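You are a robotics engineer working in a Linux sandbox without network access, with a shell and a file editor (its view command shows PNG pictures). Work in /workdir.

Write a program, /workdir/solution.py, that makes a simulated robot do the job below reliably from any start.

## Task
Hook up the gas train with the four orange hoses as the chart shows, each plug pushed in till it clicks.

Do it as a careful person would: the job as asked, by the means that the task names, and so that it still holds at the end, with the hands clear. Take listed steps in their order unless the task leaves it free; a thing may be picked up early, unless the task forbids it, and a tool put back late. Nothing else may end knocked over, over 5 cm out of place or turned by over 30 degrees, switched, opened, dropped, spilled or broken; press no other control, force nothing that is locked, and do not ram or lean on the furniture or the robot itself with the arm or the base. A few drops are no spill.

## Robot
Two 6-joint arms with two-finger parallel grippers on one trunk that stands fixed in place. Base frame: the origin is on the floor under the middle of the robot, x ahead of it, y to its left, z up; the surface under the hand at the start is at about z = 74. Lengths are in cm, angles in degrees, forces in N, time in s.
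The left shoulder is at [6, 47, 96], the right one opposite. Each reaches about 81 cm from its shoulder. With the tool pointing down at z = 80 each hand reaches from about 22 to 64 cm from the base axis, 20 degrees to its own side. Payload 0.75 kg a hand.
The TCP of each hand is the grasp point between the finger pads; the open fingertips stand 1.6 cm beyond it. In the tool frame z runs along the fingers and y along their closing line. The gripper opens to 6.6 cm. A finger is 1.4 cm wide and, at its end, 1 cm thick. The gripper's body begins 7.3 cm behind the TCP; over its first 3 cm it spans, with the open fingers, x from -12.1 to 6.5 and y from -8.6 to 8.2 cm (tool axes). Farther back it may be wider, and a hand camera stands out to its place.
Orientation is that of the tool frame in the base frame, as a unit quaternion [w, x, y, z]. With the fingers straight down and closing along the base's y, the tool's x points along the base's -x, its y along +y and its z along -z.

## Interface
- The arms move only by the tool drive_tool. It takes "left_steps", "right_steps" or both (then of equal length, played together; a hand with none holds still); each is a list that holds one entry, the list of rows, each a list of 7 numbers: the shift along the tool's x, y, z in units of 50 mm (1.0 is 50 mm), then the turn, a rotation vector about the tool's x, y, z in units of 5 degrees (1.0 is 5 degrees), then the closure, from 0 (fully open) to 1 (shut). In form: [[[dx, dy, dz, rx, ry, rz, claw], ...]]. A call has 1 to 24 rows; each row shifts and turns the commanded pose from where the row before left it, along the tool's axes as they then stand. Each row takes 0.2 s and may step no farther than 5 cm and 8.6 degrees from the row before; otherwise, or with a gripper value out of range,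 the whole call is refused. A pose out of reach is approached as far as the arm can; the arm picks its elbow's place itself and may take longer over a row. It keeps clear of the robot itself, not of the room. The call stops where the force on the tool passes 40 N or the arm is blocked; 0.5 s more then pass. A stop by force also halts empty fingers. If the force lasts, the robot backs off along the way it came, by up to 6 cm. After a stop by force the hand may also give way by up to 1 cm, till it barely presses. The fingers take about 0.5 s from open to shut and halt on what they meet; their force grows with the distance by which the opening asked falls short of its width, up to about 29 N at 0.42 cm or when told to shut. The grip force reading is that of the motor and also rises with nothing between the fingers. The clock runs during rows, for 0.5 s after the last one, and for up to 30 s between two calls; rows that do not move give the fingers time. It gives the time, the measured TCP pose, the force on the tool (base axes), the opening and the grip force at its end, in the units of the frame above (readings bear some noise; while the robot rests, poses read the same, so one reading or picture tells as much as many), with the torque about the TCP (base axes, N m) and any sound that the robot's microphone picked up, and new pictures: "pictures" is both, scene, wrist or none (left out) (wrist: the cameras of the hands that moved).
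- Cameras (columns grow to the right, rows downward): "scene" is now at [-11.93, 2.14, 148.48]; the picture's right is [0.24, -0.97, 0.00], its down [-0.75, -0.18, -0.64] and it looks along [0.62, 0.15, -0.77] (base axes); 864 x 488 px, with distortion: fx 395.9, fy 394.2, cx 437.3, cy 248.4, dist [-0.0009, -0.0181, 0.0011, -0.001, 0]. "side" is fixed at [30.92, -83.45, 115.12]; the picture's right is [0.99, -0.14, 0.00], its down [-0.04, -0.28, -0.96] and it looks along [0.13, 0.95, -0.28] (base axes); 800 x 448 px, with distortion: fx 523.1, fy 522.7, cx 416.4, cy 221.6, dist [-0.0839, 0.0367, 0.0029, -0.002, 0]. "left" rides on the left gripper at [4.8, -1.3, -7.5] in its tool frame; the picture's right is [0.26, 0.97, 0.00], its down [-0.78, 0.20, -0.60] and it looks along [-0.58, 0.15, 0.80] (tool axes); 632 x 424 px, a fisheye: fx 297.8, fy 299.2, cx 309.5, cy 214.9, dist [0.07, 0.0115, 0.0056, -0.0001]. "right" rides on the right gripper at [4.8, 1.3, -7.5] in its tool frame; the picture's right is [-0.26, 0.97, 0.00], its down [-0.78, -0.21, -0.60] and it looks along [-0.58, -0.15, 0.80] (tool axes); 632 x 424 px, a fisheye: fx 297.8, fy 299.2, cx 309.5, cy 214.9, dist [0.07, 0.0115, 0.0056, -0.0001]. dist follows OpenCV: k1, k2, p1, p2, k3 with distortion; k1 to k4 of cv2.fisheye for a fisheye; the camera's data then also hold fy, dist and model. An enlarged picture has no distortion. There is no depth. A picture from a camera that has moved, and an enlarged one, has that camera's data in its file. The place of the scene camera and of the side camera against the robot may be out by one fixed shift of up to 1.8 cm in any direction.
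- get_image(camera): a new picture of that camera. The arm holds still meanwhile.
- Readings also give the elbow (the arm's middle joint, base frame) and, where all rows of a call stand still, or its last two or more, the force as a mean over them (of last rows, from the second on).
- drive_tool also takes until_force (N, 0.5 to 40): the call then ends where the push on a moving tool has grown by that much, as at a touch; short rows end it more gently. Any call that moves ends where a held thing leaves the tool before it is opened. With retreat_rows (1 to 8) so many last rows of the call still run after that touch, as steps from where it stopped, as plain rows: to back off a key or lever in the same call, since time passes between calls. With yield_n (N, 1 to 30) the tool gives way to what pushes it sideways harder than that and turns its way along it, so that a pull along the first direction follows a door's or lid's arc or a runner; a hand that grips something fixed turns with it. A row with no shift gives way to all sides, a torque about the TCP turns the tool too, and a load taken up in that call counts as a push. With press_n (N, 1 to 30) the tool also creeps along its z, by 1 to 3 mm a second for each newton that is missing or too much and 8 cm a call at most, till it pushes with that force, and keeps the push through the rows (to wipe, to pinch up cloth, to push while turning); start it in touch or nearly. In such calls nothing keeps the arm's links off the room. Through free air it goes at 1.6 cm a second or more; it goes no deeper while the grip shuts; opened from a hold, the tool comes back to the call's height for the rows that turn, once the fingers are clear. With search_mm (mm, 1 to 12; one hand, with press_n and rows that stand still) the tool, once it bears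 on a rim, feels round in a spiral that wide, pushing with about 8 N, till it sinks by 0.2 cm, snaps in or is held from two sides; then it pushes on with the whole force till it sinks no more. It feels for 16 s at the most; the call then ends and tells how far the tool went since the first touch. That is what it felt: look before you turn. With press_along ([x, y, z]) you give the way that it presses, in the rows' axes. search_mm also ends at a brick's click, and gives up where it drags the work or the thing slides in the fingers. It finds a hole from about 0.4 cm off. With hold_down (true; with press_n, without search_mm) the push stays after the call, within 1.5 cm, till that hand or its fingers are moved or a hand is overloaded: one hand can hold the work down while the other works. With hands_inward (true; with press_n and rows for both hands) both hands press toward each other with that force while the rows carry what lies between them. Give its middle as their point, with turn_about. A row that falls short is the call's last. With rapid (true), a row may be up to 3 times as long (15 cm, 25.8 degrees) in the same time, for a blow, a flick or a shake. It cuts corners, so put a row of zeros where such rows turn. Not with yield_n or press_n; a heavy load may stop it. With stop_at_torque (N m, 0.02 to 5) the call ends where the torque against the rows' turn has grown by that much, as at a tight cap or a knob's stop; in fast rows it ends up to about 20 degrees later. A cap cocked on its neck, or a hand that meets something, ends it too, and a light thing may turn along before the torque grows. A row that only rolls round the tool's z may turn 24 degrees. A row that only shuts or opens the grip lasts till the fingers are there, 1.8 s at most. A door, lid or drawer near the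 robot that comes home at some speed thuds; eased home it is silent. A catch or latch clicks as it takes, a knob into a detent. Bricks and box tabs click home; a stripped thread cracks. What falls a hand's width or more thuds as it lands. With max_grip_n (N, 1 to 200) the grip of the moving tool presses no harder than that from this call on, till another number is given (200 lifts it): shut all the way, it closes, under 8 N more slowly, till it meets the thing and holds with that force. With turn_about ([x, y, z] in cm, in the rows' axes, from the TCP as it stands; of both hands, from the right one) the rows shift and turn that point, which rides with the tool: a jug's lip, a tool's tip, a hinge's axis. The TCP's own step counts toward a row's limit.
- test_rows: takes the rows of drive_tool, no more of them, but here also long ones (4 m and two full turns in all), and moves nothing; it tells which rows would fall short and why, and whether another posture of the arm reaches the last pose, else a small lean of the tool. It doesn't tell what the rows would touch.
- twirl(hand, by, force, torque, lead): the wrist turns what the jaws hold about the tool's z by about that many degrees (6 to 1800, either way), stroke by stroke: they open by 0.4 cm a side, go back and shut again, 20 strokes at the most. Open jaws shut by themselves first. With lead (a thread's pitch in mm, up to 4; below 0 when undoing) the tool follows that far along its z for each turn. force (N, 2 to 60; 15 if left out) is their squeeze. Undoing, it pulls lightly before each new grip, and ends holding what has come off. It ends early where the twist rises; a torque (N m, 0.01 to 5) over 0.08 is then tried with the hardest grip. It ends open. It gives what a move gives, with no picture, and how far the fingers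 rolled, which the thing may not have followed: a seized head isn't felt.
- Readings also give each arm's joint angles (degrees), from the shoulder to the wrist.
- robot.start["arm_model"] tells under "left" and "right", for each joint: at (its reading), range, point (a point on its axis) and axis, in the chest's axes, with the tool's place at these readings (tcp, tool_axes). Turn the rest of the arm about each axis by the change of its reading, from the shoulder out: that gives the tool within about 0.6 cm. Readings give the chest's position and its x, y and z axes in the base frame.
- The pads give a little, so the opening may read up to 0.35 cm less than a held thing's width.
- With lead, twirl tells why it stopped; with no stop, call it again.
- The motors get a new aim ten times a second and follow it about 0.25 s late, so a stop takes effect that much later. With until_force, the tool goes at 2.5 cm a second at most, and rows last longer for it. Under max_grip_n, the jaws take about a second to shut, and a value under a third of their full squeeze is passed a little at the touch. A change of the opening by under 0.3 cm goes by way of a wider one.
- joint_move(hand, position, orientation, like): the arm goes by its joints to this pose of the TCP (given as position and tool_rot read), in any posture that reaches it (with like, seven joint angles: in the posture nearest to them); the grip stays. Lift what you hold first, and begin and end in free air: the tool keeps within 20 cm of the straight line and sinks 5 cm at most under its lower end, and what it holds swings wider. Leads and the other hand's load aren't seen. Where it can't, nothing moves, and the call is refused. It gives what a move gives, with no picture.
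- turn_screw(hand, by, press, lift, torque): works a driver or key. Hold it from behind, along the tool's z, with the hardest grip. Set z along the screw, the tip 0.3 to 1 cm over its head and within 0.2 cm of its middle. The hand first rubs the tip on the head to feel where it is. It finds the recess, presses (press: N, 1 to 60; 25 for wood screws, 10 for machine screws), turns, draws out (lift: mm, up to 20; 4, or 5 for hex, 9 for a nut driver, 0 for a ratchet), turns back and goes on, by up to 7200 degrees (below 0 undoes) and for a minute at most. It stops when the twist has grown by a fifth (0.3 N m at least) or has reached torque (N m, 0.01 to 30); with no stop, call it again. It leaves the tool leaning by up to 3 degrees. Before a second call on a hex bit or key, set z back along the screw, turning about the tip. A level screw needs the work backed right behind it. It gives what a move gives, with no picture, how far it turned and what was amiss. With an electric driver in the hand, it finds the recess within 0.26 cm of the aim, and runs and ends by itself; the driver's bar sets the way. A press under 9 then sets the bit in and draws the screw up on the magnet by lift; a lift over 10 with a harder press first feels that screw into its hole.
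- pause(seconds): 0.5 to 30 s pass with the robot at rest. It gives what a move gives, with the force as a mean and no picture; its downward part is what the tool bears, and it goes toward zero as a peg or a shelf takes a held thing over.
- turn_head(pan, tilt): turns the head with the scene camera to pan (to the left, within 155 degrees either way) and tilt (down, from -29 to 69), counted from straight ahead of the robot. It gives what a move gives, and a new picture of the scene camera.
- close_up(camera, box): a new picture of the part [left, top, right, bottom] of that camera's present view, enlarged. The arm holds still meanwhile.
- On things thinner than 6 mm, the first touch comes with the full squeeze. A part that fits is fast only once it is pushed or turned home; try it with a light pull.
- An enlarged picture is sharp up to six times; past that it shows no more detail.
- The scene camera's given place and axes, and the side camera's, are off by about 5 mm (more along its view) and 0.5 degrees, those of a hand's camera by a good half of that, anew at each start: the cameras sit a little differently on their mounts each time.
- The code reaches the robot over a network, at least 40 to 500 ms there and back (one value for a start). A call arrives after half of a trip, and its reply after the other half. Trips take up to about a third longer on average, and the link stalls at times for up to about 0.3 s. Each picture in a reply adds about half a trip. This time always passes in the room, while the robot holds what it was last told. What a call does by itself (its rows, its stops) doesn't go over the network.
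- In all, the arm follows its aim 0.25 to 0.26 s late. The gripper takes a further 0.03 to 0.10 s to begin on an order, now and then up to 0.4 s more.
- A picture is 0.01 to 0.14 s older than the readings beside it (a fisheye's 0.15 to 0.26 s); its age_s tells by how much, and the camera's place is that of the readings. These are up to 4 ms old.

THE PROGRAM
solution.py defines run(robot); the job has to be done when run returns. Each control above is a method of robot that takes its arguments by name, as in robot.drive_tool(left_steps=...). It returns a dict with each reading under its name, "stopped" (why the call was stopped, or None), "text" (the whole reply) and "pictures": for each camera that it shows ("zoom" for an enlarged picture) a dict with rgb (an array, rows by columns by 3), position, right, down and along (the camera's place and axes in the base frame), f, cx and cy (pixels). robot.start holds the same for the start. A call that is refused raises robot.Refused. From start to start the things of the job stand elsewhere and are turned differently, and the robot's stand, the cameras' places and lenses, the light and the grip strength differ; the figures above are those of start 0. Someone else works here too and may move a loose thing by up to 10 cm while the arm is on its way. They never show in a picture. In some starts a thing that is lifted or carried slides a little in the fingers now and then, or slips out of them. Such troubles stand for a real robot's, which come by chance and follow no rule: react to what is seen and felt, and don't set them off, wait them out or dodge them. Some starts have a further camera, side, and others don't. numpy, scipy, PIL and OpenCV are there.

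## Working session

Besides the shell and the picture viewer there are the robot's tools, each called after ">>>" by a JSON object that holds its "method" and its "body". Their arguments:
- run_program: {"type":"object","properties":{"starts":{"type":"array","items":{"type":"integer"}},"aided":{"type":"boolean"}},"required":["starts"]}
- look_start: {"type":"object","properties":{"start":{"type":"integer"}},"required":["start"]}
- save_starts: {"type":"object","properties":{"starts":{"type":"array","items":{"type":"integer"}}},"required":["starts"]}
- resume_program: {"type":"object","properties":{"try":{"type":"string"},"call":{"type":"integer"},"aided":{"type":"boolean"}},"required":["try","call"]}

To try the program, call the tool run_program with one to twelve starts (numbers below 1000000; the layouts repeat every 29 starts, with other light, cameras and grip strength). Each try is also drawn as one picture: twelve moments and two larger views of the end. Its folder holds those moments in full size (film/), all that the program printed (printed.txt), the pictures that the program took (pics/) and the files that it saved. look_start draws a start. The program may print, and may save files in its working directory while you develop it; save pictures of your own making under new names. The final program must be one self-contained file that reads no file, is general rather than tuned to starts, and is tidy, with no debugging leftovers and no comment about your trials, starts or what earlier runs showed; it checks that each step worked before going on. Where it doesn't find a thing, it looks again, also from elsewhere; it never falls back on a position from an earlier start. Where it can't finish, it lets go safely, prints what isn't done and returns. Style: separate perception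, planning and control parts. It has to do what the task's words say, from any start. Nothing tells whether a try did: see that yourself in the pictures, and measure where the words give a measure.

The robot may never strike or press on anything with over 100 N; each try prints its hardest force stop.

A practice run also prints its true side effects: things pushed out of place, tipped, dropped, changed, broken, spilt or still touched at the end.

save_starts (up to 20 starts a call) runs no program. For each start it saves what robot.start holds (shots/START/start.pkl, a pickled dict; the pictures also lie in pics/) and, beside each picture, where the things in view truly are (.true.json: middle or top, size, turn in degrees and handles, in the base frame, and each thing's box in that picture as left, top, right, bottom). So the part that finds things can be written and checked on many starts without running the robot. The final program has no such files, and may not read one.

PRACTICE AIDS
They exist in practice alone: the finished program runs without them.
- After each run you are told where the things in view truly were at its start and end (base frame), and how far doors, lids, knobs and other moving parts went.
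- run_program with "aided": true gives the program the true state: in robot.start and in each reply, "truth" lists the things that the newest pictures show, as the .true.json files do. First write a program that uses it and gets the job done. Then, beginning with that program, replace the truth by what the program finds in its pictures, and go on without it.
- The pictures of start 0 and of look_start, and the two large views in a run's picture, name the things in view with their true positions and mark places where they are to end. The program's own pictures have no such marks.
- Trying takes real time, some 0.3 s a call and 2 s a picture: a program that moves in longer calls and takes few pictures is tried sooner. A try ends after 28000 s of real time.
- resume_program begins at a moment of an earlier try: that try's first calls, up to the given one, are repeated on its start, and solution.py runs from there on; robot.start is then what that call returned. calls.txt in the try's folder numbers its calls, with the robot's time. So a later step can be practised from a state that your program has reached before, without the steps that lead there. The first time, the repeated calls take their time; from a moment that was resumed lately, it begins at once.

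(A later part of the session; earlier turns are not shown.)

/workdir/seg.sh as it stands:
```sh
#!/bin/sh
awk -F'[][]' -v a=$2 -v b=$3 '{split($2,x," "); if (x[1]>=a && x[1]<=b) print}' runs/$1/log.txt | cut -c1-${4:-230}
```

>>> {"method": "run_program", "body": {"starts": [322,331,332,333,334,335,336,337,338,339,340,341]}}

```text
start 322: the program ran to its end; ended at 1016 s after 514 calls; force stops 0; side effects: none; picture: runs/045_start322/film.png
truly, at the start (base frame, cm): orange hose middle [44.3, 11.5, 74.4]; hose plug middle [45.2, 27.0, 74.7], turned 177.0 degrees; hose plug middle [43.4, -4.0, 74.7], turned 177.0 degrees; orange hose middle [39.1, 3.2, 74.4]; hose plug middle [39.0, 18.7, 74.7], turned -179.0 degrees; hose plug middle [39.4, -12.3, 74.7], turned -179.0 degrees; orange hose middle [34.0, 5.2, 74.4]; hose plug middle [33.3, 20.7, 74.7], turned -178.0 degrees; hose plug middle [34.6, -10.3, 74.7], turned -178.0 degrees; orange hose middle [28.5, 5.8, 74.4]; hose plug middle [29.2, 21.3, 74.7], turned 177.0 degrees; hose plug middle [27.9, -9.6, 74.7], turned 177.0 degrees; ampoule case middle [38.5, 47.0, 74.9], turned -10.0 degrees
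truly, at the end (base frame, cm): orange hose middle [51.9, 19.5, 98.6]; hose plug middle [52.5, 26.0, 90.9], turned -42.0 degrees; hose plug middle [52.5, 13.0, 90.8], turned -82.0 degrees; orange hose middle [52.7, 10.3, 98.7]; hose plug middle [52.6, 17.1, 90.9], turned -119.0 degrees; hose plug middle [52.4, 5.0, 90.9], turned 54.0 degrees; orange hose middle [51.9, -3.5, 99.0]; hose plug middle [52.5, 1.1, 90.9], turned 17.0 degrees; hose plug middle [52.5, -7.0, 90.8], turned -67.0 degrees; orange hose middle [51.8, -15.3, 99.0]; hose plug middle [52.4, -11.0, 90.8], turned 67.0 degrees; hose plug middle [52.5, -20.0, 90.8], turned 0.0 degrees; ampoule case middle [38.5, 47.0, 74.9], turned -10.0 degrees; brown mailer right inner wall middle [39.8, 56.3, 74.1], turned to 0.0 degrees (shut 90.0, open 0.0); brown mailer right wall top middle [39.8, 59.5, 74.1], turned to 0.0 degrees (shut 90.0, open 0.0); brown mailer right front ear middle [31.6, 63.6, 74.1], turned to -0.0 degrees (shut 90.0, open 0.0)
truly, parts that move: brown mailer right inner wall turns from 90 (shut) to 0 (open) degrees: 0 at the start, 0 to 0 on the way, 0 at the end; brown mailer right wall top turns from 90 (shut) to 0 (open) degrees: 0 at the start, 0 to 0 on the way, 0 at the end; brown mailer right front ear turns from 90 (shut) to 0 (open) degrees: -0 at the start, -0 to -0 on the way, -0 at the end
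[432] Setback: the hand met something
[475] The hanging plug was badly gripped.

start 331: the program ran to its end; ended at 1020 s after 485 calls; force stops 1, the hardest at 40 N; side effects: none; picture: runs/045_start331/film.png
truly, at the start (base frame, cm): orange hose middle [32.9, 8.3, 74.4]; hose plug middle [31.2, 23.7, 74.7], turned -174.0 degrees; hose plug middle [34.6, -7.1, 74.7], turned -174.0 degrees; orange hose middle [30.0, -2.0, 74.4]; hose plug middle [31.6, 13.4, 74.7], turned 174.0 degrees; hose plug middle [28.4, -17.4, 74.7], turned 174.0 degrees; orange hose middle [23.9, 3.8, 74.4]; hose plug middle [24.0, 19.3, 74.7], turned 180.0 degrees; hose plug middle [23.8, -11.7, 74.7], turned 180.0 degrees; orange hose middle [20.4, -4.5, 74.4]; hose plug middle [22.4, 10.9, 74.7], turned 173.0 degrees; hose plug middle [18.5, -19.8, 74.7], turned 173.0 degrees
truly, at the end (base frame, cm): orange hose middle [42.8, 15.5, 98.6]; hose plug middle [42.5, 21.0, 91.0], turned 25.0 degrees; hose plug middle [42.6, 8.0, 91.0], turned 77.0 degrees; orange hose middle [41.8, 6.2, 98.8]; hose plug middle [42.4, 12.0, 90.8], turned 103.0 degrees; hose plug middle [42.5, 0.0, 90.8], turned -13.0 degrees; orange hose middle [42.5, -7.1, 98.9]; hose plug middle [42.5, -3.9, 90.8], turned 31.0 degrees; hose plug middle [42.5, -12.0, 90.8], turned 92.0 degrees; orange hose middle [42.7, -20.6, 99.0]; hose plug middle [42.5, -16.0, 90.8], turned 14.0 degrees; hose plug middle [42.5, -25.0, 90.8], turned 104.0 degrees; ampoule case middle [28.5, 42.0, 74.9], turned -10.0 degrees; brown mailer right inner wall middle [29.8, 51.3, 74.1], turned to 0.0 degrees (shut 90.0, open 0.0); brown mailer right wall top middle [29.8, 54.5, 74.1], turned to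 0.0 degrees (shut 90.0, open 0.0); brown mailer right outer wall middle [29.8, 57.7, 74.1], turned to -0.0 degrees (shut 90.0, open 0.0)
truly, parts that move: brown mailer right inner wall turns from 90 (shut) to 0 (open) degrees: 0 at the start, 0 to 0 on the way, 0 at the end; brown mailer right wall top turns from 90 (shut) to 0 (open) degrees: 0 at the start, 0 to 0 on the way, 0 at the end; brown mailer right outer wall turns from 90 (shut) to 0 (open) degrees: -0 at the start, -0 to -0 on the way, -0 at the end
[330] Setback: stopped in row 18 (left hand): the force on the tool passed its limit at 40 N (th
[347] Setback: the hose is no longer where it lay
[364] Setback: the hose is no longer where it lay

start 332: the program ran to its end; ended at 837 s after 421 calls; force stops 0; side effects: none; picture: runs/045_start332/film.png
truly, at the start (base frame, cm): orange hose middle [43.5, 12.6, 74.4]; hose plug middle [42.1, 28.1, 74.7], turned -175.0 degrees; hose plug middle [44.9, -2.8, 74.7], turned -175.0 degrees; orange hose middle [40.8, 4.8, 74.4]; hose plug middle [41.1, 20.3, 74.7], turned 179.0 degrees; hose plug middle [40.5, -10.7, 74.7], turned 179.0 degrees; orange hose middle [33.9, 3.6, 74.4]; hose plug middle [31.1, 18.9, 74.7], turned -168.0 degrees; hose plug middle [36.5, -11.6, 74.7], turned -170.0 degrees; orange hose middle [31.3, -6.7, 74.4]; hose plug middle [26.7, 8.1, 74.7], turned -157.0 degrees; hose plug middle [33.7, -21.9, 74.7], turned -177.0 degrees
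truly, at the end (base frame, cm): orange hose middle [52.2, -15.0, 98.9]; hose plug middle [52.5, -11.0, 90.8], turned 10.0 degrees; hose plug middle [52.6, -20.0, 90.8], turned 119.0 degrees; orange hose middle [52.5, 19.1, 98.6]; hose plug middle [52.5, 26.0, 90.8], turned -115.0 degrees; hose plug middle [52.5, 13.0, 90.8], turned -4.0 degrees; orange hose middle [51.6, -3.5, 99.0]; hose plug middle [52.5, 1.1, 90.8], turned 46.0 degrees; hose plug middle [52.4, -7.0, 90.8], turned -118.0 degrees; orange hose middle [52.3, 10.7, 98.8]; hose plug middle [52.5, 17.0, 90.9], turned -125.0 degrees; hose plug middle [52.4, 5.0, 90.8], turned -26.0 degrees; ampoule case middle [38.5, 47.0, 74.9], turned -10.0 degrees; brown mailer right inner wall middle [39.7, 56.4, 74.1], turned to 0.0 degrees (shut 90.0, open 0.0); brown mailer right wall top middle [39.7, 59.5, 74.1], turned to 0.0 degrees (shut 90.0, open 0.0); brown mailer right front ear middle [31.6, 63.7, 74.1], turned to -0.0 degrees (shut 90.0, open 0.0)
truly, parts that move: brown mailer right inner wall turns from 90 (shut) to 0 (open) degrees: 0 at the start, 0 to 0 on the way, 0 at the end; brown mailer right wall top turns from 90 (shut) to 0 (open) degrees: 0 at the start, 0 to 0 on the way, 0 at the end; brown mailer right front ear turns from 90 (shut) to 0 (open) degrees: -0 at the start, -0 to -0 on the way, -0 at the end
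[34] The hanging plug was badly gripped.

start 333: the program ran to its end; ended at 945 s after 485 calls; force stops 0; side effects: none; picture: runs/045_start333/film.png
truly, at the start (base frame, cm): orange hose middle [43.5, -4.2, 74.4]; hose plug middle [43.0, 11.3, 74.7], turned -178.0 degrees; hose plug middle [44.0, -19.7, 74.7], turned -178.0 degrees; orange hose middle [40.4, 6.3, 74.4]; hose plug middle [42.3, 21.7, 74.7], turned 173.0 degrees; hose plug middle [38.6, -9.1, 74.7], turned 173.0 degrees; orange hose middle [36.7, -3.9, 74.4]; hose plug middle [37.8, 11.6, 74.7], turned 172.0 degrees; hose plug middle [37.5, -19.3, 74.7], turned -174.0 degrees; orange hose middle [33.4, -21.1, 74.4]; hose plug middle [29.5, -6.1, 74.7], turned -167.0 degrees; hose plug middle [37.4, -36.0, 74.7], turned -166.0 degrees; ampoule case middle [38.5, 37.0, 74.9], turned -10.0 degrees
truly, at the end (base frame, cm): orange hose middle [43.6, -4.2, 74.4]; hose plug middle [43.0, 11.3, 74.7], turned -178.0 degrees; hose plug middle [44.1, -19.7, 74.7], turned -179.0 degrees; orange hose middle [27.7, 9.0, 73.7]; hose plug middle [38.1, -2.0, 74.8], turned -141.0 degrees; hose plug middle [19.0, 18.8, 67.1], turned -85.0 degrees; orange hose middle [51.8, 9.0, 98.7]; hose plug middle [52.5, 16.0, 90.8], turned 38.0 degrees; hose plug middle [52.5, 3.0, 90.8], turned -100.0 degrees; orange hose middle [52.1, 0.6, 98.8]; hose plug middle [52.4, -5.0, 90.9], turned -178.0 degrees; hose plug middle [52.5, 7.0, 90.8], turned 75.0 degrees; ampoule case middle [38.5, 37.0, 74.9], turned -10.0 degrees; brown mailer right front ear middle [31.6, 53.7, 74.1], turned to -0.0 degrees (shut 90.0, open 0.0); brown mailer right inner wall middle [39.7, 46.4, 74.1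], turned to 0.0 degrees (shut 90.0, open 0.0); brown mailer right wall top middle [39.7, 49.5, 74.1], turned to 0.0 degrees (shut 90.0, open 0.0)
truly, parts that move: brown mailer right front ear turns from 90 (shut) to 0 (open) degrees: -0 at the start, -0 to -0 on the way, -0 at the end; brown mailer right inner wall turns from 90 (shut) to 0 (open) degrees: 0 at the start, 0 to 0 on the way, 0 at the end; brown mailer right wall top turns from 90 (shut) to 0 (open) degrees: 0 at the start, 0 to 0 on the way, 0 at the end; brown mailer right outer wall turns from 90 (shut) to 0 (open) degrees: -0 at the start, -0 to -0 on the way, -0 at the end; brown mailer right back ear turns from 90 (shut) to 0 (open) degrees: 0 at the start, 0 to 0 on the way, 0 at the end
[10] Setback: the hose is no longer where it lay
[138] Setback: the hose is no longer where it lay
[151] Setback: the hose is no longer where it lay
[164] Setback: the hose is no longer where it lay
[177] Setback: the hose is no longer where it lay
[290] Setback: the hose is no longer where it lay
[303] Setback: the hose is no longer where it lay
[316] Setback: the hose is no longer where it lay
[345] Setback: stopped in row 1 (left hand): the held thing left the tool; the commanded pose is
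[358] Setback: the hose is no longer where it lay
[371] Setback: the hose is no longer where it lay
[384] Setback: the hose is no longer where it lay
[398] Setback: the hose is no longer where it lay
[412] Setback: the hose is no longer where it lay
[425] Setback: the hose is no longer where it lay
[439] Setback: the hose is no longer where it lay
[453] Setback: the hose is no longer where it lay
[467] Setback: the hose is no longer where it lay
[481] Setback: the hose is no longer where it lay
[485] Not done: the white port of the washer is not joined to the red port of the dryer.
[485] Not done: the white port of the dryer is not joined to the red port of the bubbler.

start 334: the program ran to its end; ended at 1000 s after 499 calls; force stops 0; side effects: none; picture: runs/045_start334/film.png
truly, at the start (base frame, cm): orange hose middle [45.4, 12.8, 74.4]; hose plug middle [45.3, 28.3, 74.7], turned -180.0 degrees; hose plug middle [45.6, -2.7, 74.7], turned -180.0 degrees; orange hose middle [40.6, 13.9, 74.4]; hose plug middle [41.2, 29.4, 74.7], turned 178.0 degrees; hose plug middle [40.0, -1.6, 74.7], turned 178.0 degrees; orange hose middle [37.8, -6.9, 74.4]; hose plug middle [39.4, 8.6, 74.7], turned 171.0 degrees; hose plug middle [38.1, -22.2, 74.7], turned -174.0 degrees; orange hose middle [33.1, 4.8, 74.4]; hose plug middle [35.3, 20.2, 74.7], turned 172.0 degrees; hose plug middle [31.3, -10.5, 74.7], turned 174.0 degrees; ampoule case middle [38.5, 47.0, 74.9], turned -10.0 degrees
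truly, at the end (base frame, cm): orange hose middle [51.6, 19.8, 98.7]; hose plug middle [52.4, 13.0, 90.9], turned -73.0 degrees; hose plug middle [52.5, 26.0, 90.8], turned 166.0 degrees; orange hose middle [52.1, -15.7, 99.0]; hose plug middle [52.4, -11.0, 90.8], turned 57.0 degrees; hose plug middle [52.5, -20.0, 90.8], turned 34.0 degrees; orange hose middle [52.8, 10.6, 98.9]; hose plug middle [52.5, 17.0, 90.8], turned 41.0 degrees; hose plug middle [52.5, 5.0, 90.9], turned -93.0 degrees; orange hose middle [52.3, -3.9, 98.9]; hose plug middle [52.6, 1.0, 90.8], turned -123.0 degrees; hose plug middle [52.5, -7.0, 90.8], turned 5.0 degrees; ampoule case middle [38.5, 47.0, 74.9], turned -10.0 degrees; brown mailer right inner wall middle [39.8, 56.3, 74.1], turned to 0.0 degrees (shut 90.0, open 0.0); brown mailer right wall top middle [39.8, 59.5, 74.1], turned to 0.0 degrees (shut 90.0, open 0.0); brown mailer right front ear middle [31.6, 63.6, 74.1], turned to -0.0 degrees (shut 90.0, open 0.0)
truly, parts that move: brown mailer right inner wall turns from 90 (shut) to 0 (open) degrees: 0 at the start, 0 to 0 on the way, 0 at the end; brown mailer right wall top turns from 90 (shut) to 0 (open) degrees: 0 at the start, 0 to 0 on the way, 0 at the end; brown mailer right front ear turns from 90 (shut) to 0 (open) degrees: -0 at the start, -0 to -0 on the way, -0 at the end; brown mailer right outer wall turns from 90 (shut) to 0 (open) degrees: -0 at the start, -0 to -0 on the way, -0 at the end
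[242] The hanging plug was badly gripped.
[335] The hanging plug was badly gripped.
[389] Setback: the hose is no longer where it lay

start 335: the program ran to its end; ended at 828 s after 409 calls; force stops 0; side effects: none; picture: runs/045_start335/film.png
truly, at the start (base frame, cm): orange hose middle [36.4, 11.7, 74.7]; hose plug middle [33.9, 27.0, 74.8], turned -173.0 degrees; hose plug middle [38.0, -3.8, 74.8], turned -179.0 degrees; orange hose middle [37.0, 11.6, 75.0]; hose plug middle [40.8, 26.6, 74.8], turned 165.0 degrees; hose plug middle [33.2, -3.4, 74.8], turned 166.0 degrees; orange hose middle [30.2, -1.4, 74.4]; hose plug middle [31.0, 14.1, 74.7], turned 177.0 degrees; hose plug middle [29.4, -16.9, 74.7], turned 177.0 degrees; orange hose middle [23.0, -5.9, 74.4]; hose plug middle [22.7, 9.6, 74.7], turned -179.0 degrees; hose plug middle [23.4, -21.4, 74.7], turned -179.0 degrees
truly, at the end (base frame, cm): orange hose middle [47.2, -2.0, 99.0]; hose plug middle [47.4, 1.0, 90.8], turned -42.0 degrees; hose plug middle [47.6, -7.1, 90.8], turned 122.0 degrees; orange hose middle [47.2, 18.8, 98.6]; hose plug middle [47.5, 26.0, 90.8], turned -132.0 degrees; hose plug middle [47.5, 13.0, 90.8], turned 25.0 degrees; orange hose middle [47.5, 11.8, 98.7]; hose plug middle [47.4, 17.0, 90.9], turned -2.0 degrees; hose plug middle [47.5, 5.0, 90.8], turned 121.0 degrees; orange hose middle [47.5, -15.5, 99.0]; hose plug middle [47.5, -11.0, 90.8], turned 3.0 degrees; hose plug middle [47.5, -20.0, 90.8], turned 44.0 degrees; ampoule case middle [33.5, 47.0, 74.9], turned -10.0 degrees; brown mailer right inner wall middle [34.8, 56.3, 74.1], turned to 0.0 degrees (shut 90.0, open 0.0); brown mailer right wall top middle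 [34.8, 59.5, 74.1], turned to 0.0 degrees (shut 90.0, open 0.0); brown mailer right front ear middle [26.6, 63.6, 74.1], turned to -0.0 degrees (shut 90.0, open 0.0)
truly, parts that move: brown mailer right inner wall turns from 90 (shut) to 0 (open) degrees: 0 at the start, 0 to 0 on the way, 0 at the end; brown mailer right wall top turns from 90 (shut) to 0 (open) degrees: 0 at the start, 0 to 0 on the way, 0 at the end; brown mailer right front ear turns from 90 (shut) to 0 (open) degrees: -0 at the start, -0 to -0 on the way, -0 at the end
[29] The hanging plug was badly gripped.

start 336: the program ran to its end; ended at 940 s after 459 calls; force stops 0; side effects: none; picture: runs/045_start336/film.png
truly, at the start (base frame, cm): orange hose middle [38.9, 12.3, 74.4]; hose plug middle [39.7, 27.8, 74.7], turned 177.0 degrees; hose plug middle [38.2, -3.2, 74.7], turned 177.0 degrees; orange hose middle [35.8, 2.3, 74.4]; hose plug middle [35.0, 17.8, 74.7], turned -177.0 degrees; hose plug middle [36.8, -13.1, 74.7], turned -177.0 degrees; orange hose middle [27.6, 6.4, 74.7]; hose plug middle [28.1, 21.8, 74.8], turned -178.0 degrees; hose plug middle [25.5, -9.0, 74.8], turned 169.0 degrees; orange hose middle [28.2, -3.9, 74.4]; hose plug middle [24.2, 11.1, 74.7], turned -165.0 degrees; hose plug middle [31.7, -19.0, 74.7], turned -169.0 degrees; ampoule case middle [33.5, 47.0, 74.9], turned -10.0 degrees
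truly, at the end (base frame, cm): orange hose middle [47.5, -14.6, 99.0]; hose plug middle [47.5, -20.0, 90.8], turned -59.0 degrees; hose plug middle [47.5, -11.0, 90.8], turned 127.0 degrees; orange hose middle [47.2, 11.3, 98.8]; hose plug middle [47.5, 17.0, 90.8], turned 79.0 degrees; hose plug middle [47.5, 5.0, 90.9], turned -27.0 degrees; orange hose middle [47.5, -2.0, 99.0]; hose plug middle [47.5, 1.0, 90.8], turned -51.0 degrees; hose plug middle [47.6, -7.0, 90.8], turned 131.0 degrees; orange hose middle [47.3, 19.0, 98.6]; hose plug middle [47.5, 26.0, 90.8], turned -118.0 degrees; hose plug middle [47.4, 12.9, 90.8], turned 32.0 degrees; ampoule case middle [33.5, 47.0, 74.9], turned -10.0 degrees; brown mailer right inner wall middle [34.8, 56.3, 74.1], turned to 0.0 degrees (shut 90.0, open 0.0); brown mailer right wall top middle [34.8, 59.5, 74.1], turned to 0.0 degrees (shut 90.0, open 0.0); brown mailer right front ear middle [26.6, 63.6, 74.1], turned to -0.0 degrees (shut 90.0, open 0.0)
truly, parts that move: brown mailer right inner wall turns from 90 (shut) to 0 (open) degrees: 0 at the start, 0 to 0 on the way, 0 at the end; brown mailer right wall top turns from 90 (shut) to 0 (open) degrees: 0 at the start, 0 to 0 on the way, 0 at the end; brown mailer right front ear turns from 90 (shut) to 0 (open) degrees: -0 at the start, -0 to -0 on the way, -0 at the end
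[253] The hanging plug was badly gripped.
[364] Setback: stopped in row 21 (left hand): the held thing left the tool; the commanded pose i

start 337: the program ran to its end; ended at 913 s after 430 calls; force stops 0; side effects: none; picture: runs/045_start337/film.png
truly, at the start (base frame, cm): orange hose middle [44.8, 11.0, 74.4]; hose plug middle [44.5, 26.5, 74.7], turned -179.0 degrees; hose plug middle [45.0, -4.5, 74.7], turned -179.0 degrees; orange hose middle [36.7, 10.4, 74.4]; hose plug middle [33.1, 25.5, 74.7], turned -166.0 degrees; hose plug middle [40.4, -4.7, 74.7], turned -166.0 degrees; orange hose middle [38.3, -11.7, 74.4]; hose plug middle [36.3, 3.7, 74.7], turned -172.0 degrees; hose plug middle [40.4, -27.1, 74.7], turned -172.0 degrees; orange hose middle [28.7, -7.7, 74.4]; hose plug middle [29.0, 7.8, 74.7], turned 179.0 degrees; hose plug middle [28.4, -23.2, 74.7], turned 179.0 degrees; ampoule case middle [38.5, 47.0, 74.9], turned -10.0 degrees; brown mailer right inner wall middle [39.8, 56.3, 74.1], turned to 0.0 degrees (shut 90.0, open 0.0)
truly, at the end (base frame, cm): orange hose middle [51.8, 19.6, 98.6]; hose plug middle [52.5, 26.0, 90.8], turned -63.0 degrees; hose plug middle [52.5, 13.0, 90.8], turned 8.0 degrees; orange hose middle [51.9, -15.4, 99.0]; hose plug middle [52.4, -11.0, 90.8], turned 83.0 degrees; hose plug middle [52.5, -20.0, 90.8], turned 5.0 degrees; orange hose middle [52.6, 10.5, 98.8]; hose plug middle [52.5, 17.0, 90.8], turned 35.0 degrees; hose plug middle [52.4, 5.0, 90.8], turned -83.0 degrees; orange hose middle [52.3, -3.7, 98.9]; hose plug middle [52.5, 1.0, 90.8], turned -110.0 degrees; hose plug middle [52.5, -7.0, 90.8], turned 0.0 degrees; ampoule case middle [38.5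, 47.0, 74.9], turned -10.0 degrees; brown mailer right inner wall middle [39.8, 56.3, 74.1], turned to 0.0 degrees (shut 90.0, open 0.0); brown mailer right wall top middle [39.8, 59.5, 74.1], turned to 0.0 degrees (shut 90.0, open 0.0); brown mailer right front ear middle [31.6, 63.6, 74.1], turned to -0.0 degrees (shut 90.0, open 0.0)
truly, parts that move: brown mailer right inner wall turns from 90 (shut) to 0 (open) degrees: 0 at the start, 0 to 0 on the way, 0 at the end; brown mailer right wall top turns from 90 (shut) to 0 (open) degrees: 0 at the start, 0 to 0 on the way, 0 at the end; brown mailer right front ear turns from 90 (shut) to 0 (open) degrees: -0 at the start, -0 to -0 on the way, -0 at the end

start 338: the program ran to its end; ended at 923 s after 441 calls; force stops 0; side effects: none; picture: runs/045_start338/film.png
truly, at the start (base frame, cm): orange hose middle [38.9, 7.0, 74.4]; hose plug middle [38.9, 22.5, 74.7], turned -180.0 degrees; hose plug middle [39.0, -8.5, 74.7], turned -180.0 degrees; orange hose middle [35.5, 0.5, 74.4]; hose plug middle [33.6, 15.9, 74.7], turned -173.0 degrees; hose plug middle [37.4, -14.9, 74.7], turned -173.0 degrees; orange hose middle [26.6, -0.3, 74.4]; hose plug middle [23.3, 14.8, 74.7], turned -168.0 degrees; hose plug middle [29.9, -15.5, 74.7], turned -168.0 degrees; orange hose middle [29.2, -15.9, 74.4]; hose plug middle [25.1, -1.0, 74.7], turned -165.0 degrees; hose plug middle [33.4, -30.8, 74.7], turned -164.0 degrees; ampoule case middle [33.5, 42.0, 74.9], turned -10.0 degrees
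truly, at the end (base frame, cm): orange hose middle [47.3, -19.9, 98.9]; hose plug middle [47.4, -16.0, 90.8], turned 4.0 degrees; hose plug middle [47.6, -25.0, 90.8], turned 117.0 degrees; orange hose middle [47.2, 14.8, 98.7]; hose plug middle [47.5, 21.0, 90.8], turned 79.0 degrees; hose plug middle [47.5, 8.0, 90.8], turned -27.0 degrees; orange hose middle [46.7, 5.8, 98.8]; hose plug middle [47.5, 12.0, 90.8], turned 27.0 degrees; hose plug middle [47.4, 0.0, 90.8], turned -79.0 degrees; orange hose middle [47.3, -8.5, 99.0]; hose plug middle [47.5, -4.0, 90.8], turned -106.0 degrees; hose plug middle [47.4, -12.0, 90.9], turned -22.0 degrees; ampoule case middle [33.5, 42.0, 74.9], turned -10.0 degrees; brown mailer right inner wall middle [34.8, 51.3, 74.1], turned to 0.0 degrees (shut 90.0, open 0.0); brown mailer right wall top middle [34.8, 54.5, 74.1], turned to 0.0 degrees (shut 90.0, open 0.0); brown mailer right front ear middle [26.6, 58.6, 74.1], turned to -0.0 degrees (shut 90.0, open 0.0)
truly, parts that move: brown mailer right inner wall turns from 90 (shut) to 0 (open) degrees: 0 at the start, 0 to 0 on the way, 0 at the end; brown mailer right wall top turns from 90 (shut) to 0 (open) degrees: 0 at the start, 0 to 0 on the way, 0 at the end; brown mailer right front ear turns from 90 (shut) to 0 (open) degrees: -0 at the start, -0 to -0 on the way, -0 at the end; brown mailer right outer wall turns from 90 (shut) to 0 (open) degrees: -0 at the start, -0 to -0 on the way, -0 at the end
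[36] The hanging plug was badly gripped.

start 339: the program ran to its end; ended at 1200 s after 587 calls; force stops 0; side effects: none; picture: runs/045_start339/film.png
truly, at the start (base frame, cm): orange hose middle [40.7, 12.8, 74.4]; hose plug middle [40.2, 28.3, 74.7], turned 179.0 degrees; hose plug middle [41.9, -2.7, 74.7], turned -175.0 degrees; orange hose middle [37.3, 1.1, 74.4]; hose plug middle [35.8, 16.6, 74.7], turned -174.0 degrees; hose plug middle [39.0, -14.3, 74.7], turned -174.0 degrees; orange hose middle [32.3, 12.8, 74.4]; hose plug middle [32.5, 28.3, 74.7], turned 179.0 degrees; hose plug middle [32.2, -2.7, 74.7], turned 179.0 degrees; orange hose middle [25.9, -9.7, 74.4]; hose plug middle [24.9, 5.8, 74.7], turned -176.0 degrees; hose plug middle [26.9, -25.1, 74.7], turned -176.0 degrees
truly, at the end (base frame, cm): orange hose middle [47.1, 19.8, 98.7]; hose plug middle [47.5, 13.0, 90.8], turned -67.0 degrees; hose plug middle [47.4, 26.0, 90.8], turned 135.0 degrees; orange hose middle [47.1, -2.8, 99.1]; hose plug middle [47.5, 1.0, 90.8], turned 77.0 degrees; hose plug middle [47.5, -7.1, 90.9], turned -8.0 degrees; orange hose middle [47.9, 12.1, 98.7]; hose plug middle [47.5, 17.0, 90.9], turned -3.0 degrees; hose plug middle [47.6, 5.0, 90.9], turned 132.0 degrees; orange hose middle [46.9, -16.2, 99.1]; hose plug middle [47.5, -11.1, 90.9], turned 66.0 degrees; hose plug middle [47.5, -20.1, 90.8], turned -22.0 degrees; ampoule case middle [33.5, 47.0, 74.9], turned -10.0 degrees; brown mailer right inner wall middle [34.8, 56.3, 74.1], turned to 0.0 degrees (shut 90.0, open 0.0); brown mailer right wall top middle [34.8, 59.5, 74.1], turned to 0.0 degrees (shut 90.0, open 0.0); brown mailer right front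 ear middle [26.6, 63.6, 74.1], turned to -0.0 degrees (shut 90.0, open 0.0)
truly, parts that move: brown mailer right inner wall turns from 90 (shut) to 0 (open) degrees: 0 at the start, 0 to 0 on the way, 0 at the end; brown mailer right wall top turns from 90 (shut) to 0 (open) degrees: 0 at the start, 0 to 0 on the way, 0 at the end; brown mailer right front ear turns from 90 (shut) to 0 (open) degrees: -0 at the start, -0 to -0 on the way, -0 at the end
[27] The hanging plug was missed.
[77] The hanging plug was badly gripped.
[325] Setback: the fingers did not close well on one hose
[524] Setback: the plug could not be lined up with the blue port of the gas in

start 340: the program ran to its end; ended at 1034 s after 494 calls; force stops 0; side effects: none; picture: runs/045_start340/film.png
truly, at the start (base frame, cm): orange hose middle [38.9, 3.9, 74.4]; hose plug middle [38.8, 19.4, 74.7], turned 179.0 degrees; hose plug middle [39.8, -11.5, 74.7], turned -175.0 degrees; orange hose middle [34.8, 4.1, 74.4]; hose plug middle [34.4, 19.5, 74.7], turned 177.0 degrees; hose plug middle [37.0, -11.2, 74.7], turned -169.0 degrees; orange hose middle [32.1, -7.0, 74.4]; hose plug middle [31.4, 8.4, 74.7], turned -177.0 degrees; hose plug middle [32.9, -22.5, 74.7], turned -175.0 degrees; orange hose middle [26.4, -9.5, 74.4]; hose plug middle [27.2, 6.0, 74.7], turned 177.0 degrees; hose plug middle [25.6, -24.9, 74.7], turned 177.0 degrees; ampoule case middle [33.5, 42.0, 74.9], turned -10.0 degrees
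truly, at the end (base frame, cm): orange hose middle [47.0, -20.8, 99.1]; hose plug middle [47.4, -16.0, 90.8], turned -168.0 degrees; hose plug middle [47.5, -25.0, 90.8], turned -118.0 degrees; orange hose middle [47.5, 14.8, 98.8]; hose plug middle [47.5, 21.0, 90.8], turned 118.0 degrees; hose plug middle [47.5, 8.0, 90.8], turned -44.0 degrees; orange hose middle [46.8, -8.2, 99.1]; hose plug middle [47.5, -3.9, 90.9], turned 11.0 degrees; hose plug middle [47.4, -12.0, 90.8], turned -71.0 degrees; orange hose middle [46.5, 6.1, 98.7]; hose plug middle [47.5, 12.0, 90.8], turned -105.0 degrees; hose plug middle [47.4, 0.1, 90.9], turned -16.0 degrees; ampoule case middle [33.5, 42.0, 74.9], turned -10.0 degrees; brown mailer right inner wall middle [34.7, 51.3, 74.1], turned to 0.0 degrees (shut 90.0, open 0.0); brown mailer right wall top middle [34.7, 54.5, 74.1], turned to 0.0 degrees (shut 90.0, open 0.0); brown mailer right front ear middle [26.6, 58.6, 74.1], turned to -0.0 degrees (shut 90.0, open 0.0)
truly, parts that move: brown mailer right inner wall turns from 90 (shut) to 0 (open) degrees: 0 at the start, 0 to 0 on the way, 0 at the end; brown mailer right wall top turns from 90 (shut) to 0 (open) degrees: 0 at the start, 0 to 0 on the way, 0 at the end; brown mailer right front ear turns from 90 (shut) to 0 (open) degrees: -0 at the start, -0 to -0 on the way, -0 at the end

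start 341: the program ran to its end; ended at 882 s after 442 calls; force stops 0; side effects: none; picture: runs/045_start341/film.png
truly, at the start (base frame, cm): orange hose middle [44.0, 13.0, 74.4]; hose plug middle [45.3, 28.4, 74.7], turned 175.0 degrees; hose plug middle [42.7, -2.5, 74.7], turned 175.0 degrees; orange hose middle [36.9, 12.1, 74.4]; hose plug middle [37.6, 27.6, 74.7], turned 177.0 degrees; hose plug middle [36.3, -3.4, 74.7], turned 178.0 degrees; orange hose middle [34.2, 4.2, 74.4]; hose plug middle [33.0, 19.6, 74.7], turned -175.0 degrees; hose plug middle [34.6, -11.4, 74.7], turned 180.0 degrees; orange hose middle [32.7, -7.2, 74.4]; hose plug middle [32.0, 8.3, 74.7], turned -177.0 degrees; hose plug middle [33.5, -22.6, 74.7], turned -177.0 degrees; ampoule case middle [38.5, 47.0, 74.9], turned -10.0 degrees
truly, at the end (base frame, cm): orange hose middle [51.8, 19.3, 98.7]; hose plug middle [52.5, 26.0, 90.9], turned 11.0 degrees; hose plug middle [52.5, 13.0, 90.8], turned -96.0 degrees; orange hose middle [52.3, 11.2, 98.8]; hose plug middle [52.5, 17.0, 90.8], turned 113.0 degrees; hose plug middle [52.5, 5.0, 90.8], turned -3.0 degrees; orange hose middle [52.1, -2.2, 98.9]; hose plug middle [52.4, 1.0, 90.8], turned 23.0 degrees; hose plug middle [52.6, -7.0, 90.8], turned 115.0 degrees; orange hose middle [52.1, -15.2, 99.0]; hose plug middle [52.5, -11.0, 90.8], turned 68.0 degrees; hose plug middle [52.5, -20.0, 90.8], turned -26.0 degrees; ampoule case middle [38.5, 47.0, 74.9], turned -10.0 degrees; brown mailer right inner wall middle [39.8, 56.3, 74.1], turned to 0.0 degrees (shut 90.0, open 0.0); brown mailer right wall top middle [39.8, 59.5, 74.1], turned to 0.0 degrees (shut 90.0, open 0.0); brown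 mailer right front ear middle [31.6, 63.6, 74.1], turned to -0.0 degrees (shut 90.0, open 0.0)
truly, parts that move: brown mailer right inner wall turns from 90 (shut) to 0 (open) degrees: 0 at the start, 0 to 0 on the way, 0 at the end; brown mailer right wall top turns from 90 (shut) to 0 (open) degrees: 0 at the start, 0 to 0 on the way, 0 at the end; brown mailer right front ear turns from 90 (shut) to 0 (open) degrees: -0 at the start, -0 to -0 on the way, -0 at the end
[131] The hanging plug was badly gripped.
[335] The hanging plug was badly gripped.
```

```bash
cd /workdir; grep -n "PLAN\|MATCH\|snap_to\|Setback\|find_hoses" runs/045_start333/log.txt | cut -c1-210 | head -70
```

```text
4:[  3     5s] find_hoses [([[29.5, -5.2], [37.3, -34.7]], 0.05), ([[37.6, 12.5], [37.4, -18.0]], 0.04), ([[42.1, 22.7], [38.5, -7.7]], 0.07), ([[42.9, 12.2], [44.0, -18.3]], 0.11)]
5:[  3     5s] PLAN (0, 2) right heading 20 arch 132.0 pinch [37.15  6.08 74.37] long 22.5 hd -83 tip 0 lean 0 open 2.0 cpu 3.0
9:[  6    16s] MATCH None
11:[  8    18s] MATCH None
13:[ 10    20s] MATCH None
14:[ 10    20s] Setback: the hose is no longer where it lay
22:[ 16    30s] find_hoses [([[29.5, -5.2], [37.3, -34.7]], 0.04), ([[37.6, 12.6], [37.4, -18.0]], 0.06), ([[42.1, 22.7], [38.5, -7.7]], 0.07), ([[44.0, -18.4], [42.9, 12.2]], 0.1)]
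23:[ 16    30s] PLAN (1, 3) left heading -10 arch -132.0 pinch [ 30.47 -10.62  74.37] long 23.5 hd -84 tip 0 lean 0 open 2.8 cpu 3.2
27:[ 19    41s] MATCH (np.float64(0.01), array([ 0.18, -1.2 ,  0.  ]), 1)
29:[ 21    44s] snap_to_hose [ 0.07  0.01 -0.  ]
31:[ 23    46s] snap_to_hose [ 0.08  0.01 -0.  ]
33:[ 25    47s] snap_to_hose [ 0.03  0.   -0.  ]
201:[131   255s] find_hoses [([[36.6, 12.5], [36.5, -18.0]], 0.05), ([[37.5, -7.7], [41.1, 22.7]], 0.08), ([[43.1, -18.4], [41.9, 12.2]], 0.11)]
202:[131   255s] PLAN (0, 2) right heading 20 arch 132.0 pinch [36.08  6.11 74.37] long 22.5 hd -86 tip 0 lean 0 open 1.9 cpu 1.9
206:[134   264s] MATCH None
208:[136   266s] MATCH None
210:[138   268s] MATCH None
211:[138   268s] Setback: the hose is no longer where it lay
219:[144   278s] find_hoses [([[36.7, 12.5], [36.5, -18.0]], 0.05), ([[41.1, 22.7], [37.6, -7.7]], 0.1), ([[43.0, -18.4], [41.9, 12.2]], 0.09)]
220:[144   278s] PLAN (0, 2) right heading 20 arch 132.0 pinch [35.98  8.11 74.37] long 24.5 hd -89 tip 0 lean 8 open 1.9 cpu 2.5
224:[147   288s] MATCH None
226:[149   290s] MATCH None
228:[151   292s] MATCH None
229:[151   292s] Setback: the hose is no longer where it lay
237:[157   302s] find_hoses [([[36.5, -18.0], [36.7, 12.6]], 0.04), ([[41.2, 22.7], [37.6, -7.7]], 0.07), ([[41.9, 12.2], [43.0, -18.3]], 0.1)]
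238:[157   302s] PLAN (0, 2) right heading 20 arch 132.0 pinch [40.43 18.28 74.37] long 24.5 hd -104 tip 0 lean 13 open 2.8 cpu 2.9
242:[160   313s] MATCH None
244:[162   315s] MATCH None
246:[164   317s] MATCH None
247:[164   317s] Setback: the hose is no longer where it lay
255:[170   327s] find_hoses [([[36.5, -18.0], [36.7, 12.5]], 0.07), ([[37.6, -7.7], [41.2, 22.7]], 0.09), ([[43.0, -18.3], [41.9, 12.2]], 0.11)]
256:[170   327s] PLAN (0, 2) right heading 20 arch 132.0 pinch [36.16  3.03 74.37] long 19.5 hd -101 tip 0 lean -8 open 2.6 cpu 2.9
260:[173   338s] MATCH None
262:[175   340s] MATCH None
264:[177   342s] MATCH None
265:[177   342s] Setback: the hose is no longer where it lay
273:[183   353s] find_hoses [([[36.5, -18.0], [36.7, 12.5]], 0.04), ([[37.6, -7.7], [41.1, 22.7]], 0.07), ([[41.9, 12.2], [43.0, -18.3]], 0.08)]
274:[183   353s] PLAN (0, 2) left heading -5 arch -130.0 pinch [ 35.51 -12.63  74.37] long 23.5 hd 109 tip 0 lean 0 open 2.8 cpu 3.5
278:[186   365s] MATCH (np.float64(0.0), array([ 0.49, -1.72,  0.  ]), 0)
280:[188   368s] snap_to_hose [ 0.23  0.07 -0.  ]
282:[190   369s] snap_to_hose [ 0.12  0.04 -0.  ]
284:[192   371s] snap_to_hose [ 0.05  0.02 -0.  ]
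427:[283   560s] find_hoses [([[41.1, 22.7], [37.6, -7.7]], 0.05), ([[43.0, -18.4], [41.9, 12.2]], 0.11)]
428:[283   560s] PLAN (4, 5) right heading 5 arch 130.0 pinch [40.45 18.27 74.37] long 24.5 hd -103 tip 0 lean 13 open 2.8 cpu 1.6
432:[286   569s] MATCH None
434:[288   571s] MATCH None
436:[290   573s] MATCH None
437:[290   573s] Setback: the hose is no longer where it lay
445:[296   583s] find_hoses [([[41.1, 22.7], [37.6, -7.7]], 0.05), ([[43.1, -18.3], [41.9, 12.2]], 0.11)]
446:[296   583s] PLAN (4, 5) right heading 5 arch 130.0 pinch [39.91 16.36 74.37] long 22.5 hd -107 tip 0 lean 8 open 1.9 cpu 2.1
450:[299   593s] MATCH None
452:[301   595s] MATCH None
454:[303   597s] MATCH None
455:[303   597s] Setback: the hose is no longer where it lay
463:[309   607s] find_hoses [([[41.2, 22.7], [37.6, -7.7]], 0.05), ([[41.9, 12.2], [43.0, -18.4]], 0.12)]
464:[309   607s] PLAN (4, 5) right heading 5 arch 130.0 pinch [38.96 11.46 74.37] long 17.5 hd -100 tip 0 lean 0 open 1.9 cpu 3.5
468:[312   619s] MATCH None
470:[314   621s] MATCH None
472:[316   623s] MATCH None
473:[316   623s] Setback: the hose is no longer where it lay
481:[322   633s] find_hoses [([[37.6, -7.7], [41.1, 22.7]], 0.05), ([[43.0, -18.3], [41.9, 12.2]], 0.1)]
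482:[322   633s] PLAN (4, 5) right heading 5 arch 130.0 pinch [38.07 -3.25 74.37] long 24.5 hd 80 tip 0 lean -20 open 2.8 cpu 2.3
486:[325   644s] MATCH None
488:[327   645s] MATCH None
490:[329   648s] MATCH (np.float64(0.0), array([ 0.7 , -1.41,  0.  ]), 1)
492:[331   650s] snap_to_hose [ 0.2  -0.03 -0.  ]
494:[333   652s] snap_to_hose [ 0.06 -0.01 -0.  ]
496:[335   654s] snap_to_hose [-0.02  0.    0.  ]
509:[345   674s] Setback: stopped in row 1 (left hand): the held thing left the tool; the commanded pose is now the measured one
517:[351   683s] find_hoses [([[43.0, -18.4], [42.0, 12.2]], 0.12), ([[37.0, -0.9]], 0.09)]
```

```bash
cd /workdir; ./seg.sh 045_start331 312 380 250 | grep -v "PlugFinder"
```

```text
[312   664s]     l [41.78 -3.7  95.06] F[ 1 -3  1] w1.55 q[ 70  47  55 -62  71  94] 
[313   664s] PortFinder locate [42.54 -3.46 89.98] [ 0.   -0.01  1.  ] s0.71 d[ 0.06  0.02 -0.19] 
[313   664s] sight nose(ahead,left,up) [-0.59 -0.11  1.86] tilt [-2. -1.] held [-0.03 -0.07 -0.03] [-1.  0.]
[314   668s]     l [42.18 -3.56 94.27] F[ 1 -1  3] w1.55 q[ 70  48  56 -64  70  96] 
[315   670s]     l [42.19 -3.4  93.93] F[-2  3  1] w1.55 q[ 70  48  57 -64  70  96] 
[316   670s] PortFinder locate [42.65 -3.58 90.09] [ 0. -0.  1.] s0.66 d[ 0.13 -0.1   0.02] 
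[316   670s] sight nose(ahead,left,up) [-0.16  0.24  0.75] tilt [-1.  1.] held [-0.03 -0.05 -0.04] [-2. -0.]
[317   675s]     l [42.62 -3.65 93.6 ] F[-2  6  2] w1.55 q[ 70  50  55 -64  70  96] 
[318   675s] PortFinder locate [42.65 -3.58 90.06] [ 0.01 -0.01  1.  ] s0.62 d[ 0.09 -0.07 -0.02] 
[318   675s] sight nose(ahead,left,up) [ 0.17 -0.06  0.43] tilt [-2.  0.] held [-0.04 -0.04 -0.05] [-3. -0.]
[318   675s] line_up ((0.22, 0.0), np.float64(0.43257587949855186))
[318   675s] == push_home [np.float64(0.43257587949855186)]
[319   678s]     l [42.66 -3.62 92.95] F[-2  5  2] w1.55 q[ 70  50  55 -64  70  96] 
[320   680s]     l [42.69 -3.62 92.93] F[-1  2  6] w1.55 q[ 70  51  55 -64  71  96] 
[321   681s]     l [42.79 -3.56 92.47] F[ 3 -1  5] w1.55 q[ 70  51  55 -64  70  96] 
[322   682s]     l [42.82 -3.57 92.38] F[ 2 -3  9] w1.55 q[ 70  51  55 -64  70  96] 
[323   683s]     l [42.81 -3.56 92.26] F[ 2 -4 11] w1.55 q[ 70  51  55 -64  70  96] 
[324   684s]     l [42.83 -3.52 92.17] F[ 4 -4 12] w1.55 q[ 70  51  55 -64  70  96] 
[325   686s]     l [42.82 -3.53 91.81] F[ 3  0 14] w1.55 q[ 69  51  55 -63  70  96] ['heard: snap']
[326   686s]     l [42.82 -3.53 91.81] F[ 1  1 16] w1.55 q[ 70  51  55 -63  70  96] 
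[327   689s]     l [42.81 -3.57 91.8 ] F[-2  4  2] w1.55 q[ 70  51  55 -63  70  96] 
[328   691s]     l [42.81 -3.56 91.79] F[ 0  0 -1] w2.67 q[ 70  51  55 -63  70  96] 
[329   693s]     l [37.3  -3.92 93.91] F[ 2 -8 -2] w2.67 q[ 75  48  58 -62  76  97] 
[330   698s]     l [ 37.09  27.09 101.35] F[-4  4 -2] w3.18 q[ 44   3  98 -21  82  46] ['stopped in row 18 (left hand): the force on the tool passed its limit at 40 N (the readings are from after the stop); the commanded pose is now the measured one'
[330   698s] Setback: stopped in row 18 (left hand): the force on the tool passed its limit at 40 N (the readings are from after the stop); the commanded pose is now the measured one
[330   698s] == recover [1]
[331   699s]     l [ 37.21  27.   101.33] F[-3  5 -2] w2.67 q[ 44   4  97 -21  83  46] 
[332   700s]     l [ 35.75  25.04 107.6 ] F[-2  2 -3] w2.67 q[ 48   4  85 -21  96  45] 
[333   703s]     l [ 28.25  42.68 104.02] F[ 4 -1  1] w2.67 q[ 11 -25 118   0  86  11] 
[334   704s]     l [ 27.99  42.86 103.84] F[ 1 -1  2] w2.67 q[ 10 -25 119   0  87  10] 
[336   705s] OPEN [6, 7]
[336   705s] == begin_link []
[336   705s] find_hoses [([[21.0, 10.5]], 0.14)]
[336   705s] == survey_by_hand []
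[337   710s]     l [ 32.08   8.18 102.04] F[-6  8 -2] w6.59 q[ 50  33  51  16 109  53] 
[338   711s]     l [ 32.08   8.17 102.05] F[-6  8 -2] w6.59 q[ 50  33  51  16 109  53] 
[339   711s] find_hoses [([[22.2, 11.9]], 0.17)]
[340   716s]     l [ 28.07  42.92 103.7 ] F[ 4 -2  1] w6.59 q[ 10 -25 119   0  87  11] 
[340   716s] PLAN (6, 7) right heading 5 arch 130.0 pinch [21.92  8.43 74.37] long 25.5 hd -102 tip 15 lean -20 open 2.8 cpu 0.7
[340   716s] == pinch_hose []
[341   722s]     l [28.72 15.74 90.78] F[2 0 3] w2.76 q[ 43  17 101  24  74 -66] 
[342   724s]     l [27.79 15.34 88.64] F[2 0 3] w2.76 q[ 44  18 103  24  70 -66] 
[343   724s] MATCH None
[344   726s]     l [27.02 12.19 88.13] F[-4  5 -1] w2.76 q[ 48  22  98  25  70 -63] 
[345   726s] MATCH None
[346   728s]     l [27.76 18.51 87.91] F[ 3 -5 -2] w2.76 q[ 40  17 108  24  69 -70] 
[347   728s] MATCH None
[347   728s] Setback: the hose is no longer where it lay
[347   728s] == recover [1]
[348   730s]     l [27.7  18.58 87.9 ] F[ 4 -4 -1] w2.76 q[ 40  16 108  24  69 -70] 
[349   731s]     l [30.18 19.96 93.81] F[ 0  0 -4] w2.76 q[ 36  13 100  22  82 -69] 
[350   736s]     l [ 27.96  42.94 103.64] F[ 4 -1  1] w2.76 q[ 10 -25 119   0  87  10] 
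[351   737s]     l [ 27.96  42.99 103.62] F[ 2 -1  0] w2.76 q[ 10 -25 119   0  87  10] 
[353   738s] OPEN [6, 7]
[353   738s] == begin_link []
[353   738s] find_hoses [([[21.0, 10.5]], 0.16)]
[353   738s] == survey_by_hand []
[354   743s]     l [ 32.13   8.39 102.13] F[-6  8 -3] w6.57 q[ 50  33  51  16 109  53] 
[355   745s]     l [ 32.13   8.38 102.14] F[-6  8 -3] w6.57 q[ 50  33  51  16 110  53] 
[356   745s] find_hoses [([[22.3, 11.9]], 0.16)]
[357   749s]     l [ 28.02  42.79 103.73] F[ 5 -1  2] w6.57 q[ 11 -25 119   0  87  11] 
[357   749s] PLAN (6, 7) right heading 5 arch 130.0 pinch [21.94  8.44 74.37] long 25.5 hd -100 tip 15 lean -20 open 2.8 cpu 0.7
[357   749s] == pinch_hose []
[358   756s]     l [28.52 16.   90.85] F[ 0 -2  2] w2.78 q[ 42  16 102  24  72 -64] 
[359   757s]     l [27.63 15.63 88.52] F[ 0 -1  2] w2.78 q[ 43  18 105  25  68 -65] 
[360   757s] MATCH None
[361   759s]     l [26.91 12.33 88.06] F[-3  5  0] w2.78 q[ 47  21 100  26  68 -61] 
[362   759s] MATCH None
[363   761s]     l [27.71 18.82 87.96] F[ 4 -5 -1] w2.78 q[ 40  16 110  25  68 -69] 
[364   761s] MATCH None
[364   761s] Setback: the hose is no longer where it lay
[364   761s] == recover [1]
[365   763s]     l [27.7  18.84 87.96] F[ 4 -4 -2] w2.78 q[ 40  16 110  25  68 -69] 
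[366   764s]     l [29.89 20.47 93.93] F[ 0  0 -4] w2.78 q[ 36  12 102  22  80 -68] 
[367   770s]     l [ 28.01  42.92 103.65] F[ 5 -1  2] w2.78 q[ 10 -25 119   0  87  10] 
[368   771s]     l [ 27.99  42.93 103.64] F[ 2 -2  2] w2.78 q[ 10 -25 119   0  87  10] 
[370   772s] OPEN [6, 7]
[370   772s] == begin_link []
[370   772s] find_hoses [([[21.0, 10.5]], 0.22)]
[370   772s] == survey_by_hand []
[371   777s]     l [ 32.02   8.32 102.12] F[-7  8 -3] w6.55 q[ 50  33  52  16 109  53] 
[372   778s]     l [ 32.02   8.3  102.15] F[-5  8 -4] w6.55 q[ 50  33  52  16 109  53] 
[373   778s] find_hoses [([[22.3, 11.9]], 0.19)]
[374   782s]     l [ 27.99  42.87 103.73] F[ 4 -2  1] w6.55 q[ 10 -25 119   0  87  11] 
[374   782s] PLAN (6, 7) right heading 5 arch 130.0 pinch [21.82  8.42 74.37] long 25.5 hd -101 tip 0 lean -26 open 2.8 cpu 0.8
[374   782s] == pinch_hose []
[375   789s]     l [28.23 10.9  90.32] F[-5  6 -1] w2.77 q[ 51  32  78  16  92 -53] 
[376   790s]     l [29.15 10.94 90.17] F[-4  6  0] w2.77 q[ 50  33  76  16  93 -53] 
[377   792s]     l [28.65 11.14 88.26] F[ 1 -2  2] w2.77 q[ 50  33  80  16  88 -54] 
[378   792s] MATCH (np.float64(0.0), array([ 0.01, -0.5 ,  0.  ]), 1)
[379   794s]     l [25.7   7.13 83.29] F[1 0 1] w2.77 q[ 56  40  78  18  82 -52] 
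[380   794s] snap_to_hose [ 0.03 -0.01  0.  ]
```

```bash
cd /workdir; grep "stopped in row 18" runs/045_start331/printed.txt | cut -c1-400; ls runs/045_start331/film; grep -n "330 \|329 \|331 " runs/045_start331/calls.txt; cat vr.py; ls runs/045_start333/pics | grep -v json | sed -n 1,14p
```

```text
[330] Setback: stopped in row 18 (left hand): the force on the tool passed its limit at 40 N (th
00_0s.png
01_39s.png
02_96s.png
03_139s.png
04_195s.png
05_304s.png
06_420s.png
07_611s.png
08_698s.png
09_772s.png
10_940s.png
11_1020s.png
329:329 693.3 s drive_tool
330:330 697.7 s drive_tool
331:331 699.0 s drive_tool
# vr.py RUN from to [cols] [scale]: recorded fits drawn on their pictures
from dev import *
import os
d='runs/'+sys.argv[1]; a,b=int(sys.argv[2]),int(sys.argv[3]); ims={}
if os.path.exists('v/a.png'): os.remove('v/a.png')
for r in records(d):
    if a<=r['n']<=b and r['file']:
        ims.setdefault(r['n'],[r['file'],[]])[1].append((plug_outline if r['cls']=='PlugFinder' else port_outline, r['res'] and Pose(*r['res'][:2])))
step=int(sys.argv[6]) if len(sys.argv)>6 else 1
out=[]
for n,(f,fits) in list(ims.items())[::step]:
    im=draw(View(load(f)),fits); k=520/max(im.shape[:2]); im=cv2.resize(im,None,fx=k,fy=k,interpolation=cv2.INTER_AREA)
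    cv2.putText(im,str(n),(5,25),0,0.8,(0,255,255),2); out.append(im)
montage(out,'v/a.png',int(sys.argv[4]) if len(sys.argv)>4 else 3,float(sys.argv[5]) if len(sys.argv)>5 else 1.0)
000_left.png
000_right.png
000_scene.png
000_side.png
002_scene.png
003_zoom.png
007_left.png
009_left.png
012_left.png
018_scene.png
019_zoom.png
023_right.png
025_right.png
028_right.png
```

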